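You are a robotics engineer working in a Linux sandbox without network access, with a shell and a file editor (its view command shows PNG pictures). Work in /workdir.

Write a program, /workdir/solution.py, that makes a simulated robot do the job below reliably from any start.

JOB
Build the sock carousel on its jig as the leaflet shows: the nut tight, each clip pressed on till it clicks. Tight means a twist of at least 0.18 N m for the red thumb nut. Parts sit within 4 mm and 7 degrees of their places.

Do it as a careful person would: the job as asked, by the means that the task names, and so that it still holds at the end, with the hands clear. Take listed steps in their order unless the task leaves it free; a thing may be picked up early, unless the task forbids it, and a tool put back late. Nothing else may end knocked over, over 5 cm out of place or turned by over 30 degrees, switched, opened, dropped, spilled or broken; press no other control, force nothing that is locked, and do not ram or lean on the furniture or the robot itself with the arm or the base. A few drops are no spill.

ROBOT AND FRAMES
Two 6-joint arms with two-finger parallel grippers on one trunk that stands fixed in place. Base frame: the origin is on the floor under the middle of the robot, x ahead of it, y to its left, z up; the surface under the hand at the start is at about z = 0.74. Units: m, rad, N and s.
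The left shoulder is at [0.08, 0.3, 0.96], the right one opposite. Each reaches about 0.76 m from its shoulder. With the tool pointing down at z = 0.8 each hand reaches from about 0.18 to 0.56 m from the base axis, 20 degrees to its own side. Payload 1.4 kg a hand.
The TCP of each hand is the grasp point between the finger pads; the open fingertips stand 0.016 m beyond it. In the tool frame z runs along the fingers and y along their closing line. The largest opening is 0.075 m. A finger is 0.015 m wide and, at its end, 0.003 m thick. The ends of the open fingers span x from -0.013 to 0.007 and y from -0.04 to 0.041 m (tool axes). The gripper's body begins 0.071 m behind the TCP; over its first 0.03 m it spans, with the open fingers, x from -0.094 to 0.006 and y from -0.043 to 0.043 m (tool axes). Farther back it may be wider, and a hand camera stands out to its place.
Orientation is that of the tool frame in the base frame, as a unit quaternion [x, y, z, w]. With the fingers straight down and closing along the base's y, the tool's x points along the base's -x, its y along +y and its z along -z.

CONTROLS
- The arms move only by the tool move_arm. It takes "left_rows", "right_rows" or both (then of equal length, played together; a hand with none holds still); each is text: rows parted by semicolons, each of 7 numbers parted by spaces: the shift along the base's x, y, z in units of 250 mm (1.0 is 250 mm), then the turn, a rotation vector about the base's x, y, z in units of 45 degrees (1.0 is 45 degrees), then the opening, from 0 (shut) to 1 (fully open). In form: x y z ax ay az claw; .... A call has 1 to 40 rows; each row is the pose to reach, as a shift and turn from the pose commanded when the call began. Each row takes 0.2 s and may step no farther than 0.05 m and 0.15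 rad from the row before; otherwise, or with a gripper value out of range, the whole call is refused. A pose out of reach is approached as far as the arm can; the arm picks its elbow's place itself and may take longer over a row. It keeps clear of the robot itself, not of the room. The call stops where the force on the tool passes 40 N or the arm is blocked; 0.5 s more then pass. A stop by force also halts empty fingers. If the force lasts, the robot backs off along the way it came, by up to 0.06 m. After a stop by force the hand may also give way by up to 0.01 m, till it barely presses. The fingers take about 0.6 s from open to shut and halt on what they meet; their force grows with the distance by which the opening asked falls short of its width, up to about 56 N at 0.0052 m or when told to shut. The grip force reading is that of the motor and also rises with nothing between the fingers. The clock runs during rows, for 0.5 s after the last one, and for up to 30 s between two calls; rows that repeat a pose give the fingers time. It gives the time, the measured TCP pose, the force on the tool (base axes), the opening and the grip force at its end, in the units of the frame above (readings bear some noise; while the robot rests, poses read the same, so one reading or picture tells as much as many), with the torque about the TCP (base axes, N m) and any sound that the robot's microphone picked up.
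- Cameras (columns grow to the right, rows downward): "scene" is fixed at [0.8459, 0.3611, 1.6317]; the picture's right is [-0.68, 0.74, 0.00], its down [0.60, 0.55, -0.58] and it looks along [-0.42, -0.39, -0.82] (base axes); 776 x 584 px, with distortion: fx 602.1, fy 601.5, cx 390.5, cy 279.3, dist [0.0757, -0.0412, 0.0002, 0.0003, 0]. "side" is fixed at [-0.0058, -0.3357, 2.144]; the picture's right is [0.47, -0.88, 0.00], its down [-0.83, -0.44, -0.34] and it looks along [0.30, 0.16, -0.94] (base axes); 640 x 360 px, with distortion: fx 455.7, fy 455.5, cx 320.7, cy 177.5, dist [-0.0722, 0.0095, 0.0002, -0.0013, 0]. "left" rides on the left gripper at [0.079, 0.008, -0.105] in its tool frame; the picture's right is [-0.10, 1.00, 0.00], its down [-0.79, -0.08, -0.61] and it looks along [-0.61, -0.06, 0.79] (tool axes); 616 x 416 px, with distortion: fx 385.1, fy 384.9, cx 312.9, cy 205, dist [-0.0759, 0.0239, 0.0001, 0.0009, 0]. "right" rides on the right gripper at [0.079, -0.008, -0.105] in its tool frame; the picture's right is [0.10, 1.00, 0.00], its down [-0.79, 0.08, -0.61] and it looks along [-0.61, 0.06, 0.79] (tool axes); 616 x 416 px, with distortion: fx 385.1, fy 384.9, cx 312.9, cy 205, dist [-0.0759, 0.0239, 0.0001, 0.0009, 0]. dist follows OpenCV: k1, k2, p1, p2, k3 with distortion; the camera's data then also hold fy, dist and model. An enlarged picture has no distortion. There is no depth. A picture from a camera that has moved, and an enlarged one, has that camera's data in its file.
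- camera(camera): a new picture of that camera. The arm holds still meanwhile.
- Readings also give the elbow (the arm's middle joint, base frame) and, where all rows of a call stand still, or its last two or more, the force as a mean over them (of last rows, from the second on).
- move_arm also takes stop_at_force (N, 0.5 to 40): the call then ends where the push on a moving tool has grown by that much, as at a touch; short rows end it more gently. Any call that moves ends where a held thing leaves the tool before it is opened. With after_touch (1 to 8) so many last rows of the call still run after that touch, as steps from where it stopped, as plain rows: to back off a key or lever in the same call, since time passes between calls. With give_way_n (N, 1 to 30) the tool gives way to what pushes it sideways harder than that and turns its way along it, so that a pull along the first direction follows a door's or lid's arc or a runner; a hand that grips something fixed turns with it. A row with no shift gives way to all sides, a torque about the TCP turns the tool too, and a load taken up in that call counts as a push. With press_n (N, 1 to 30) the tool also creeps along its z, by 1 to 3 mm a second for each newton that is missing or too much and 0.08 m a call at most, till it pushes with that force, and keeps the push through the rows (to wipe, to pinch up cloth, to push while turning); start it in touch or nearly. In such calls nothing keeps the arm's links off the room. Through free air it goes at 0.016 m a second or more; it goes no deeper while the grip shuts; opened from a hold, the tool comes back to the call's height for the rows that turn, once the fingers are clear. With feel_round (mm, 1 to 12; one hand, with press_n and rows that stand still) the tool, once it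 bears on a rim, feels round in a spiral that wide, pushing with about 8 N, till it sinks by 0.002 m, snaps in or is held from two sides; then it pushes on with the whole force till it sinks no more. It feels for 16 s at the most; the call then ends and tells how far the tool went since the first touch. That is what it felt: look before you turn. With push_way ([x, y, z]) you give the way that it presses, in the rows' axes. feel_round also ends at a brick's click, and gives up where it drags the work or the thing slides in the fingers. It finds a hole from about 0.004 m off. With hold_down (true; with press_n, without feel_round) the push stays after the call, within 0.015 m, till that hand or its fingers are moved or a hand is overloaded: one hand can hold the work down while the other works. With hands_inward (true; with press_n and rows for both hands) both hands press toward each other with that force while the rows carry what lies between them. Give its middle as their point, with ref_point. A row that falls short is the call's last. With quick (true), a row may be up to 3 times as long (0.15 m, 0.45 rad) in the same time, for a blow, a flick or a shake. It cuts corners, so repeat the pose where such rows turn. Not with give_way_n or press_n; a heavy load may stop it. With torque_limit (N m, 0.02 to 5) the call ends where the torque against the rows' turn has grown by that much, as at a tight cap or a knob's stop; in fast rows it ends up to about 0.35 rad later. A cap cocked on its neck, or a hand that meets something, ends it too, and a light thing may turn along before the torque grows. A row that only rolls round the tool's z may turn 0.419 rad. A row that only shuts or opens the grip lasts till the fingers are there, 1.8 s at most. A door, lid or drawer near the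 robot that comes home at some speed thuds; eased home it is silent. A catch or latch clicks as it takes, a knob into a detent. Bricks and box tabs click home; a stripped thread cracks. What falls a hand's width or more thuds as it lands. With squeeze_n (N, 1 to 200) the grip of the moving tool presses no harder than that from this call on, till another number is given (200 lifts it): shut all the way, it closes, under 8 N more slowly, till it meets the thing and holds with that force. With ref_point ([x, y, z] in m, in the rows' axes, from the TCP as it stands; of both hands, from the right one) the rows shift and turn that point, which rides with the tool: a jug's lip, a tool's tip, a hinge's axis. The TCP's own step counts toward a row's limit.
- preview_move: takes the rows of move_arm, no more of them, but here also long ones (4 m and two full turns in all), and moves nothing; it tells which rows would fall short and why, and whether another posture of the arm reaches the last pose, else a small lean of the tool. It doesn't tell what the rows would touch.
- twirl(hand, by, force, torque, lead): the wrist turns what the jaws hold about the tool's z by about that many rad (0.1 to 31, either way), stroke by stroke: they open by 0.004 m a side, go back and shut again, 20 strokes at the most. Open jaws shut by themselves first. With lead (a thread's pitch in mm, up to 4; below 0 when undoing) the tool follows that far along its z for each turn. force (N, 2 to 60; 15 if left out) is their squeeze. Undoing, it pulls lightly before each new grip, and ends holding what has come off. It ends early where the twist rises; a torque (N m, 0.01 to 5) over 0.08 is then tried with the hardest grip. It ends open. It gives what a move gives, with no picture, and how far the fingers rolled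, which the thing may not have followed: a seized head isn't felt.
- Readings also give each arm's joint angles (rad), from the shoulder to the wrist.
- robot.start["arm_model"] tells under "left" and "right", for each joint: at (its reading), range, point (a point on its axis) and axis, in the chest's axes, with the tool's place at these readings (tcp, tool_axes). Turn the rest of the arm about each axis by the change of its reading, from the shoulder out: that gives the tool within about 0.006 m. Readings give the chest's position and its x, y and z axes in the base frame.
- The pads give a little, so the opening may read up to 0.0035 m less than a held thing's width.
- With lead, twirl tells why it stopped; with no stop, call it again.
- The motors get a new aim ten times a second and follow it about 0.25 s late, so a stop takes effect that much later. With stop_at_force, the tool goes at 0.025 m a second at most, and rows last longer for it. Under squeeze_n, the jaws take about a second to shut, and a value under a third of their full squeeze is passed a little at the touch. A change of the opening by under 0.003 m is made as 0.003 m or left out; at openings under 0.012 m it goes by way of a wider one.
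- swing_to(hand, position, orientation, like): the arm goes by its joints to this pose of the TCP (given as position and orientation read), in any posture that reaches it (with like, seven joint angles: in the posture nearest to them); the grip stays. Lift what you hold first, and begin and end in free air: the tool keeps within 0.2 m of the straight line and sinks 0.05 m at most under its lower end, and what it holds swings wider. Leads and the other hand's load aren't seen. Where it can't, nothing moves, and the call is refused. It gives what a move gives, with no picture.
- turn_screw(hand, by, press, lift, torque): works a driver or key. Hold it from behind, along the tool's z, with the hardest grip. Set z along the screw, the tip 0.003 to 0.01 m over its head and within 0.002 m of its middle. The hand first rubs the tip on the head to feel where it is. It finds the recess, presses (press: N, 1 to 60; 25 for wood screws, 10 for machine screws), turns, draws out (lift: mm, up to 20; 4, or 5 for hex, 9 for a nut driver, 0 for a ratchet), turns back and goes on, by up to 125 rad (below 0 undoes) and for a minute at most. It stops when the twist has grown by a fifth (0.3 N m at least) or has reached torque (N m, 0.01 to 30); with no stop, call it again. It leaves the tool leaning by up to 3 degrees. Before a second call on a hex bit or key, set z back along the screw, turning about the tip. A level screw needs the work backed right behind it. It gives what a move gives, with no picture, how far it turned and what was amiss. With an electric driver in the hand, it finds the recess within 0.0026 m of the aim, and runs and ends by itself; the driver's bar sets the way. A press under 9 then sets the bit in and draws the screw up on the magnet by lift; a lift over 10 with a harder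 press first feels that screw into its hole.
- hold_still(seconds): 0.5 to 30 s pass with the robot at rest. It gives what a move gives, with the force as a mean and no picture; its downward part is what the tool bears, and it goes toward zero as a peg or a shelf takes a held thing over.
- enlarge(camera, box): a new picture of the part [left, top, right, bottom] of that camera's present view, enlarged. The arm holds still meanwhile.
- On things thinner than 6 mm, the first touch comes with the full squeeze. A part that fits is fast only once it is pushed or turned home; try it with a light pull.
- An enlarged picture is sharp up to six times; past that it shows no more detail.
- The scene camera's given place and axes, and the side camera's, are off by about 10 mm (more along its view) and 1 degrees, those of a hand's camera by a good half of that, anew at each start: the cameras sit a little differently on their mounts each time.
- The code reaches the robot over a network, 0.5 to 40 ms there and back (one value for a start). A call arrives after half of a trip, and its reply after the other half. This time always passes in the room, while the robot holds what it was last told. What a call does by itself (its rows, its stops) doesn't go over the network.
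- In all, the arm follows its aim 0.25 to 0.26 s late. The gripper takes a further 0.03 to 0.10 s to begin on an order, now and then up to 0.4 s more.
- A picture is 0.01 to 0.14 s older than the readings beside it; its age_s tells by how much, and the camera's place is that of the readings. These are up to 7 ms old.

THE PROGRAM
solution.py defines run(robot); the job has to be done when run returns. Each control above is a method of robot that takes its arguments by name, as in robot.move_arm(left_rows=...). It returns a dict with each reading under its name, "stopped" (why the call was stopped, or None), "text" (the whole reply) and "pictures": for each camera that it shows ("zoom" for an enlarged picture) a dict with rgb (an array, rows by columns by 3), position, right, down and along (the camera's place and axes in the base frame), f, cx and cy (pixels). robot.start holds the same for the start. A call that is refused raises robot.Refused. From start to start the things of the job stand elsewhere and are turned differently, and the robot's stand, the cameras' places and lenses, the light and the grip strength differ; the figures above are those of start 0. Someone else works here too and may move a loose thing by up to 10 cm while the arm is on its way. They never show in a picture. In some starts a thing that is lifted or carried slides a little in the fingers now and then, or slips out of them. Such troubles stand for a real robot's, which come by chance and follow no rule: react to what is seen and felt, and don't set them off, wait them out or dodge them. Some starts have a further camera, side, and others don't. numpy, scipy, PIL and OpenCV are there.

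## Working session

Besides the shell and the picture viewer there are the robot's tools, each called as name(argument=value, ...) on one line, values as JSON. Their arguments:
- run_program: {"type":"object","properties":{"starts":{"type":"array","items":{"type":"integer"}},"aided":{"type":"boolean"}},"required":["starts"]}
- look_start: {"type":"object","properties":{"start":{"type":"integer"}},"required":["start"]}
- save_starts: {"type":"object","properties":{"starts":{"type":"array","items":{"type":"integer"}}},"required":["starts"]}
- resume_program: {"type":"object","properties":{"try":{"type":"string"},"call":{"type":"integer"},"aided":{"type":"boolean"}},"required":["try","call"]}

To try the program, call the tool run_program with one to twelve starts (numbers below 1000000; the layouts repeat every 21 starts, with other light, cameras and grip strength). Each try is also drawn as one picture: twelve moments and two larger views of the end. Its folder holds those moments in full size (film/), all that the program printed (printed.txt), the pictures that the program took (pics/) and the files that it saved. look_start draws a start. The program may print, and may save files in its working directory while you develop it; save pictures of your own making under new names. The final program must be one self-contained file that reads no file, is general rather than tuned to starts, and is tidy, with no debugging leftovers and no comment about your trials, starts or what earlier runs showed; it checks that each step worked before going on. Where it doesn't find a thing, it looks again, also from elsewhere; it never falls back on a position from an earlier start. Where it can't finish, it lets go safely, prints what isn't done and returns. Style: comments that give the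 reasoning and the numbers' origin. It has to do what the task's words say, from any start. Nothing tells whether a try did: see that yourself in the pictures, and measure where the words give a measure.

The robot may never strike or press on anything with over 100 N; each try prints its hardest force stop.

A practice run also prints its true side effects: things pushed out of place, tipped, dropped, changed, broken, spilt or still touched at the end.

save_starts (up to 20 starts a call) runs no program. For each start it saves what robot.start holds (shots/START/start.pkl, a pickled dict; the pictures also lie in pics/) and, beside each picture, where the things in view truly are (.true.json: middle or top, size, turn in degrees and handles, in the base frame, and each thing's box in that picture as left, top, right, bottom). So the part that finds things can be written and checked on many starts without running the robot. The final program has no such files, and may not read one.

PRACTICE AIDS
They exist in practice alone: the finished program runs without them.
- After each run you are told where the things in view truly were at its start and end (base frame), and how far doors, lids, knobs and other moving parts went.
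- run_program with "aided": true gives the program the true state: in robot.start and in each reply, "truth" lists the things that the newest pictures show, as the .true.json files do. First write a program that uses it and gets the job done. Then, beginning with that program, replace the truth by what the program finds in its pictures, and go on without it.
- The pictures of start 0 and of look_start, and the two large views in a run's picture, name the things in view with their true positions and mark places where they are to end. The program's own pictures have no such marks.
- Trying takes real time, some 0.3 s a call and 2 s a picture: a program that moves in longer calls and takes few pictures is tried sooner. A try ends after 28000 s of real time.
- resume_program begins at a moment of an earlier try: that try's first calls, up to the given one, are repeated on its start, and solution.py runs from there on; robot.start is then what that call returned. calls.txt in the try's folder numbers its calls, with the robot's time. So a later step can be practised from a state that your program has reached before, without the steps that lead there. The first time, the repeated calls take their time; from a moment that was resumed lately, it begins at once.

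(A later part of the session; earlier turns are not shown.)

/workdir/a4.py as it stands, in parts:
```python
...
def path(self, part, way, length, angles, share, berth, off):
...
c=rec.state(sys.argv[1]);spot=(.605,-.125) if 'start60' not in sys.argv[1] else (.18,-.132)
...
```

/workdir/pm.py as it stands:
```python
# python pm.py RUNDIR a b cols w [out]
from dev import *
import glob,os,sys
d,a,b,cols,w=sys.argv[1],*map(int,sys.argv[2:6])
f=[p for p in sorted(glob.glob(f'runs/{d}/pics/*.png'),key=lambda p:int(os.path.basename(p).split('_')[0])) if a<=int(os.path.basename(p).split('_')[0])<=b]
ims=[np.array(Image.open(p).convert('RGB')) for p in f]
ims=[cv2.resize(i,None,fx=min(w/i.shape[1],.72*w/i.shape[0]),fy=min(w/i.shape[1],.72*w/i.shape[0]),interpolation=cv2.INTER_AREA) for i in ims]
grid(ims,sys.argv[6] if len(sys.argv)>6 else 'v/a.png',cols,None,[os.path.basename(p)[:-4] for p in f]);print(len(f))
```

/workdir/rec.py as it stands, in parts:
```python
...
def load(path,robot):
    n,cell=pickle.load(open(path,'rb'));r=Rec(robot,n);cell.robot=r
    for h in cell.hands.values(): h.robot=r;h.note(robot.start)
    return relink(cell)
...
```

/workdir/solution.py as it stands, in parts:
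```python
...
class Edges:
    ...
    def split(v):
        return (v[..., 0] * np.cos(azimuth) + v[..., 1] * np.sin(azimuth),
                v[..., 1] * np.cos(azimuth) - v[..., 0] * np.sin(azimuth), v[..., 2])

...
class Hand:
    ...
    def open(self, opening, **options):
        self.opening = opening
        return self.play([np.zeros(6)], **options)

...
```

View /workdir/v/b.png

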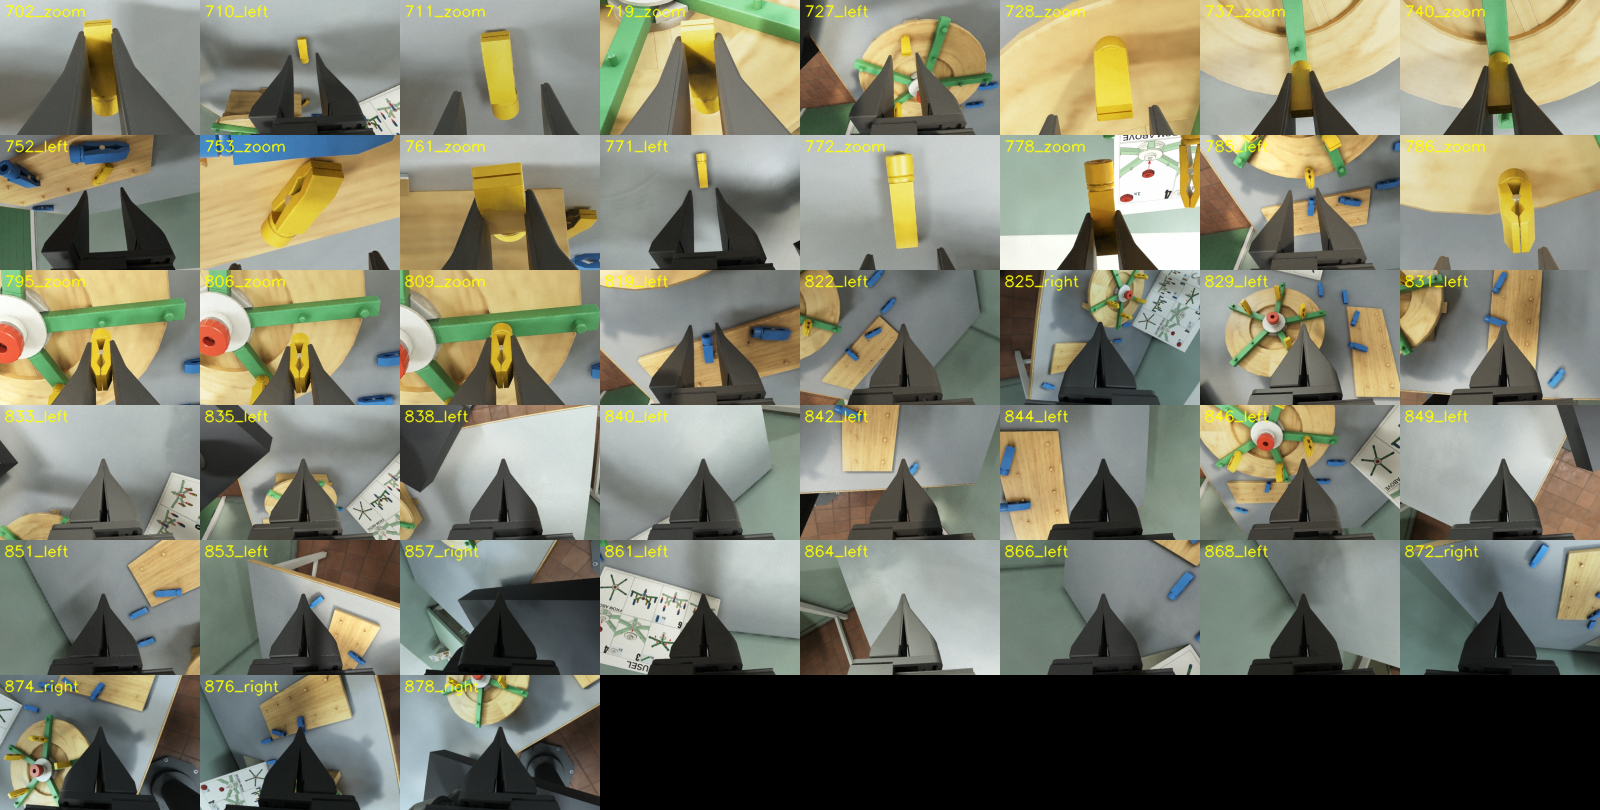

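View /workdir/runs/051_start717/film.png

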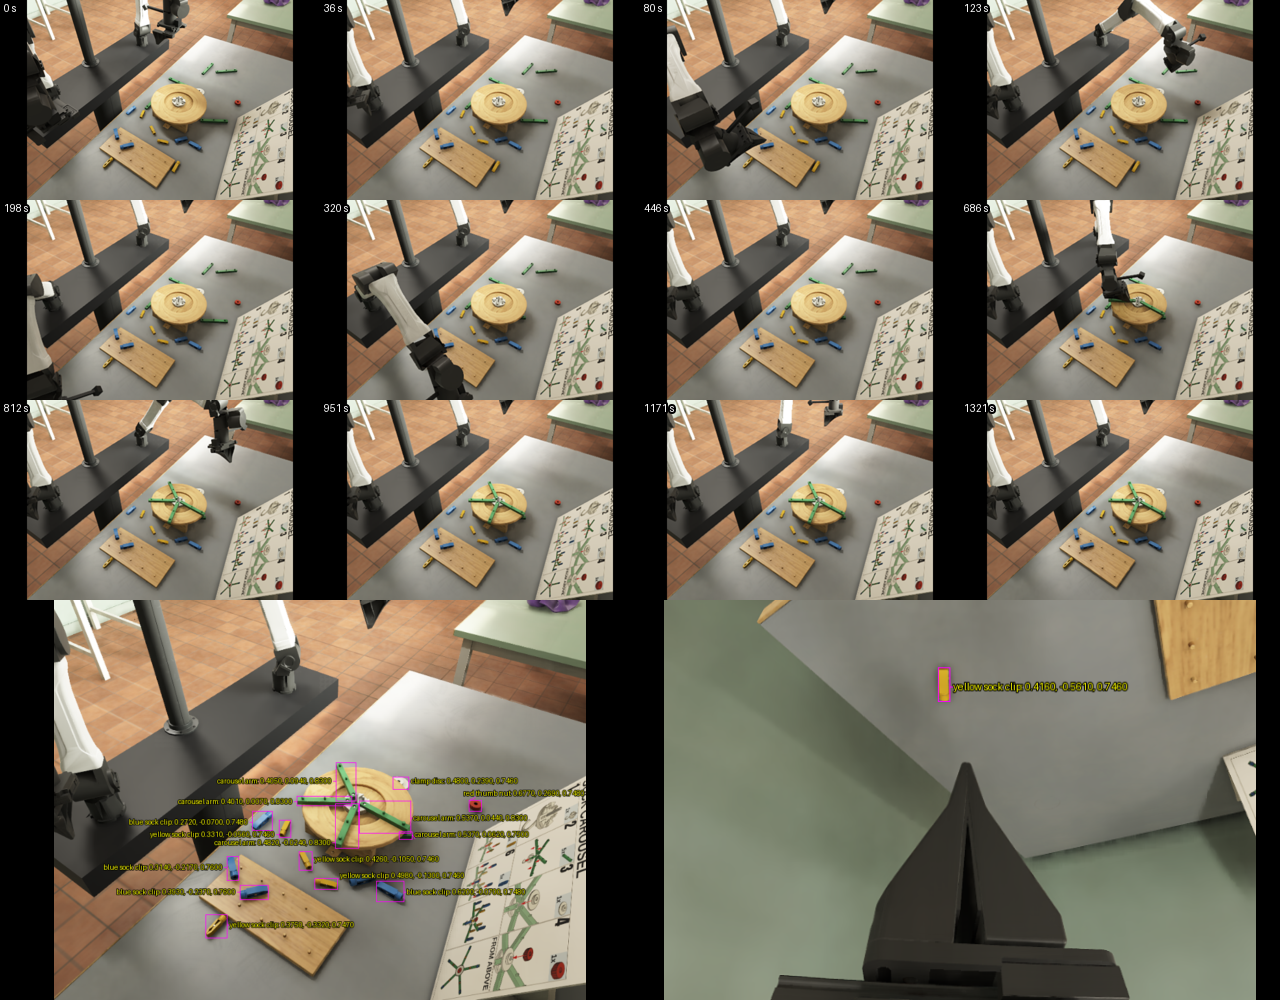

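```bash
cd /workdir && OMP_NUM_THREADS=1 python pm.py 051_start715 520 702 7 230 v/b.png; OMP_NUM_THREADS=1 python pm.py 051_start715 100 260 8 200 v/c.png
```

```text
28
32
```

View /workdir/v/b.png

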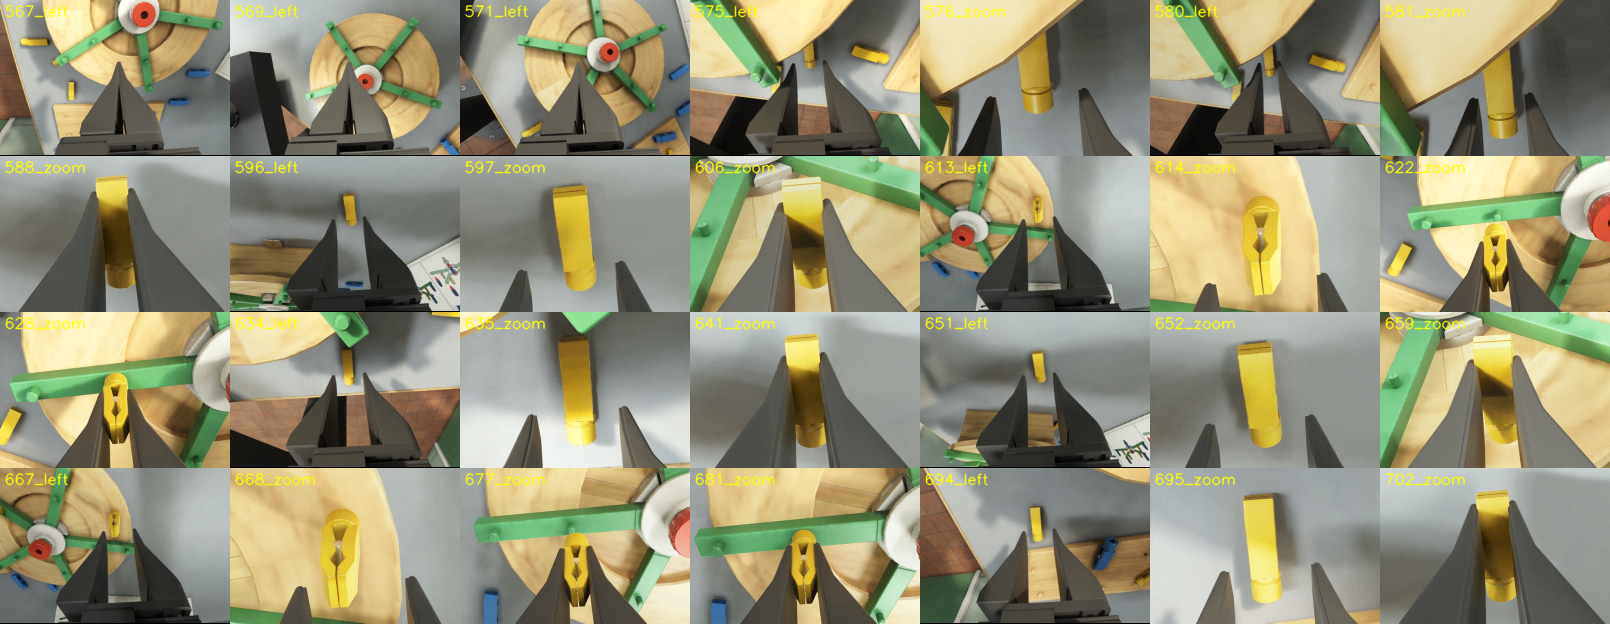

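View /workdir/runs/051_start715/film.png

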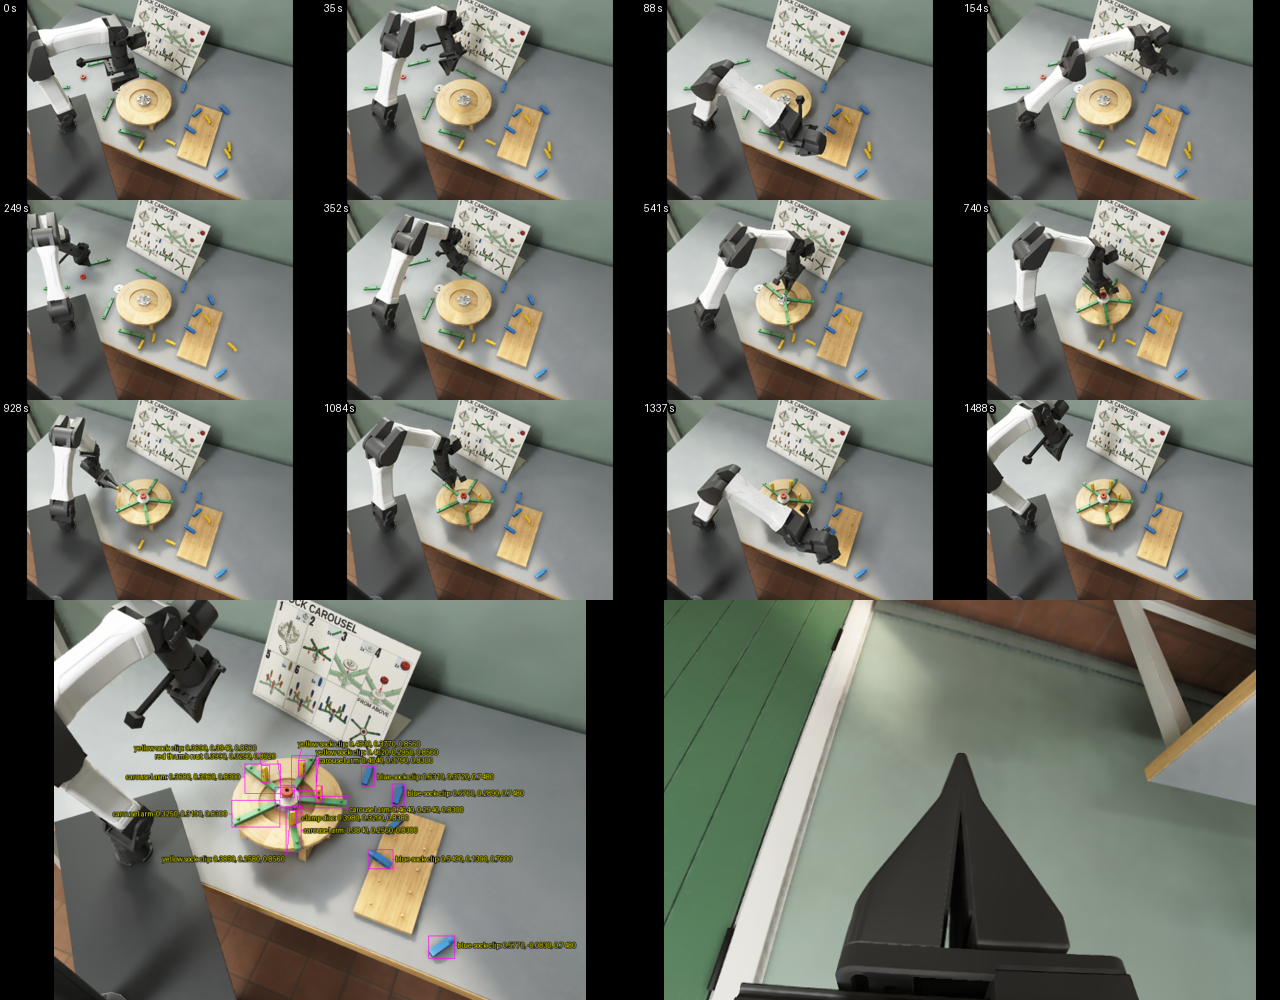

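View /workdir/v/c.png

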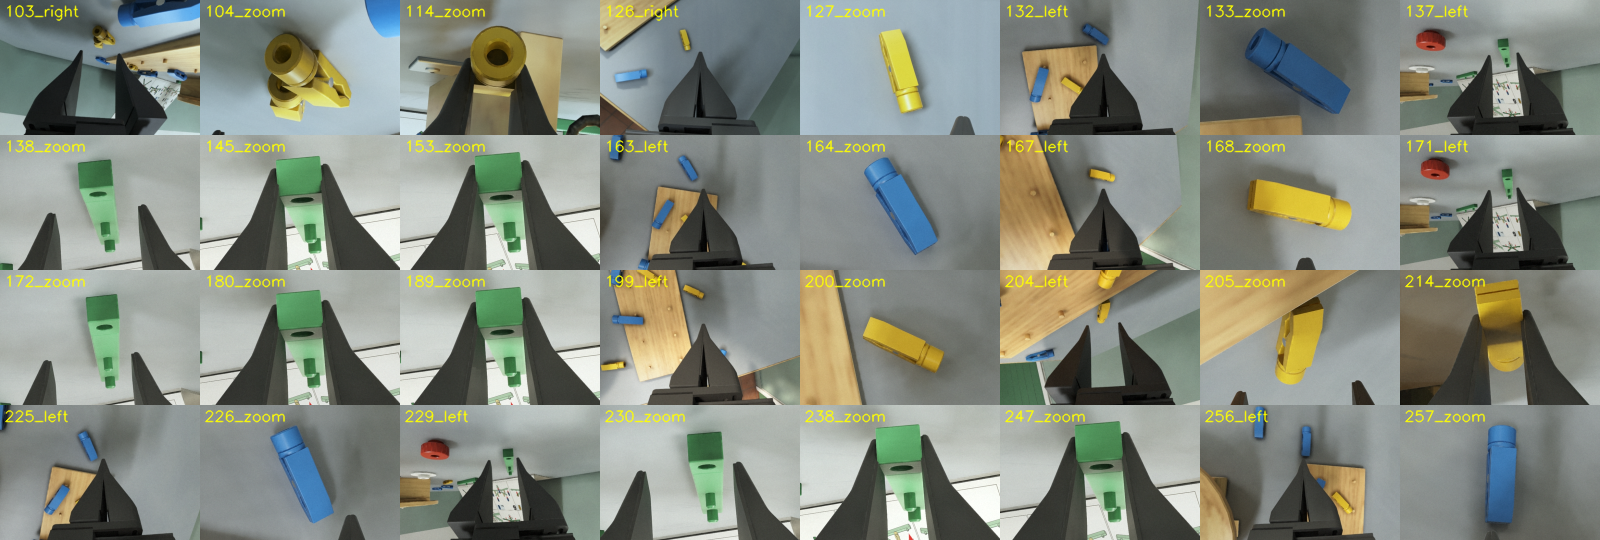

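```bash
cd /workdir && OMP_NUM_THREADS=1 python - <<'E'
import json,glob,os,numpy as np
for p in sorted(glob.glob('runs/051_start715/pics/*_zoom.json'),key=lambda p:int(os.path.basename(p).split('_')[0])):
    n=int(os.path.basename(p).split('_')[0])
    if 60<n<260:
        d=json.load(open(p));c,a=np.array(d['position']),np.array(d['along'])
        print(n,c.round(2),(c+a*(.748-c[2])/a[2]).round(3))
E
cmp solution.py runs/051_start719/solution.py && echo unchanged
```

```text
104 [ 0.57 -0.17  0.8 ] [0.936 0.529 0.748]
114 [0.32 0.04 0.79] [0.566 0.551 0.748]
127 [ 0.59 -0.06  1.02] [ 0.728 -0.06   0.748]
133 [0.67 0.24 0.98] [0.721 0.113 0.748]
138 [0.06 0.72 0.81] [0.415 0.691 0.748]
145 [0.08 0.72 0.82] [0.458 0.685 0.748]
153 [0.08 0.72 0.82] [0.444 0.693 0.748]
164 [0.62 0.2  1.01] [0.706 0.168 0.748]
168 [0.61 0.1  0.93] [ 0.647 -0.038  0.748]
172 [0.05 0.72 0.82] [0.453 0.687 0.748]
180 [0.08 0.72 0.82] [0.466 0.686 0.748]
189 [0.09 0.72 0.81] [0.453 0.686 0.748]
200 [0.59 0.06 1.04] [ 0.607 -0.026  0.748]
205 [0.59 0.2  0.83] [ 0.747 -0.102  0.748]
214 [0.4  0.61 0.82] [0.507 0.393 0.748]
226 [0.66 0.29 0.98] [0.728 0.187 0.748]
230 [0.05 0.72 0.81] [0.376 0.692 0.748]
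238 [0.08 0.72 0.82] [0.475 0.687 0.748]
247 [0.08 0.72 0.81] [0.44  0.693 0.748]
257 [0.59 0.27 0.98] [0.635 0.245 0.748]
unchanged
```

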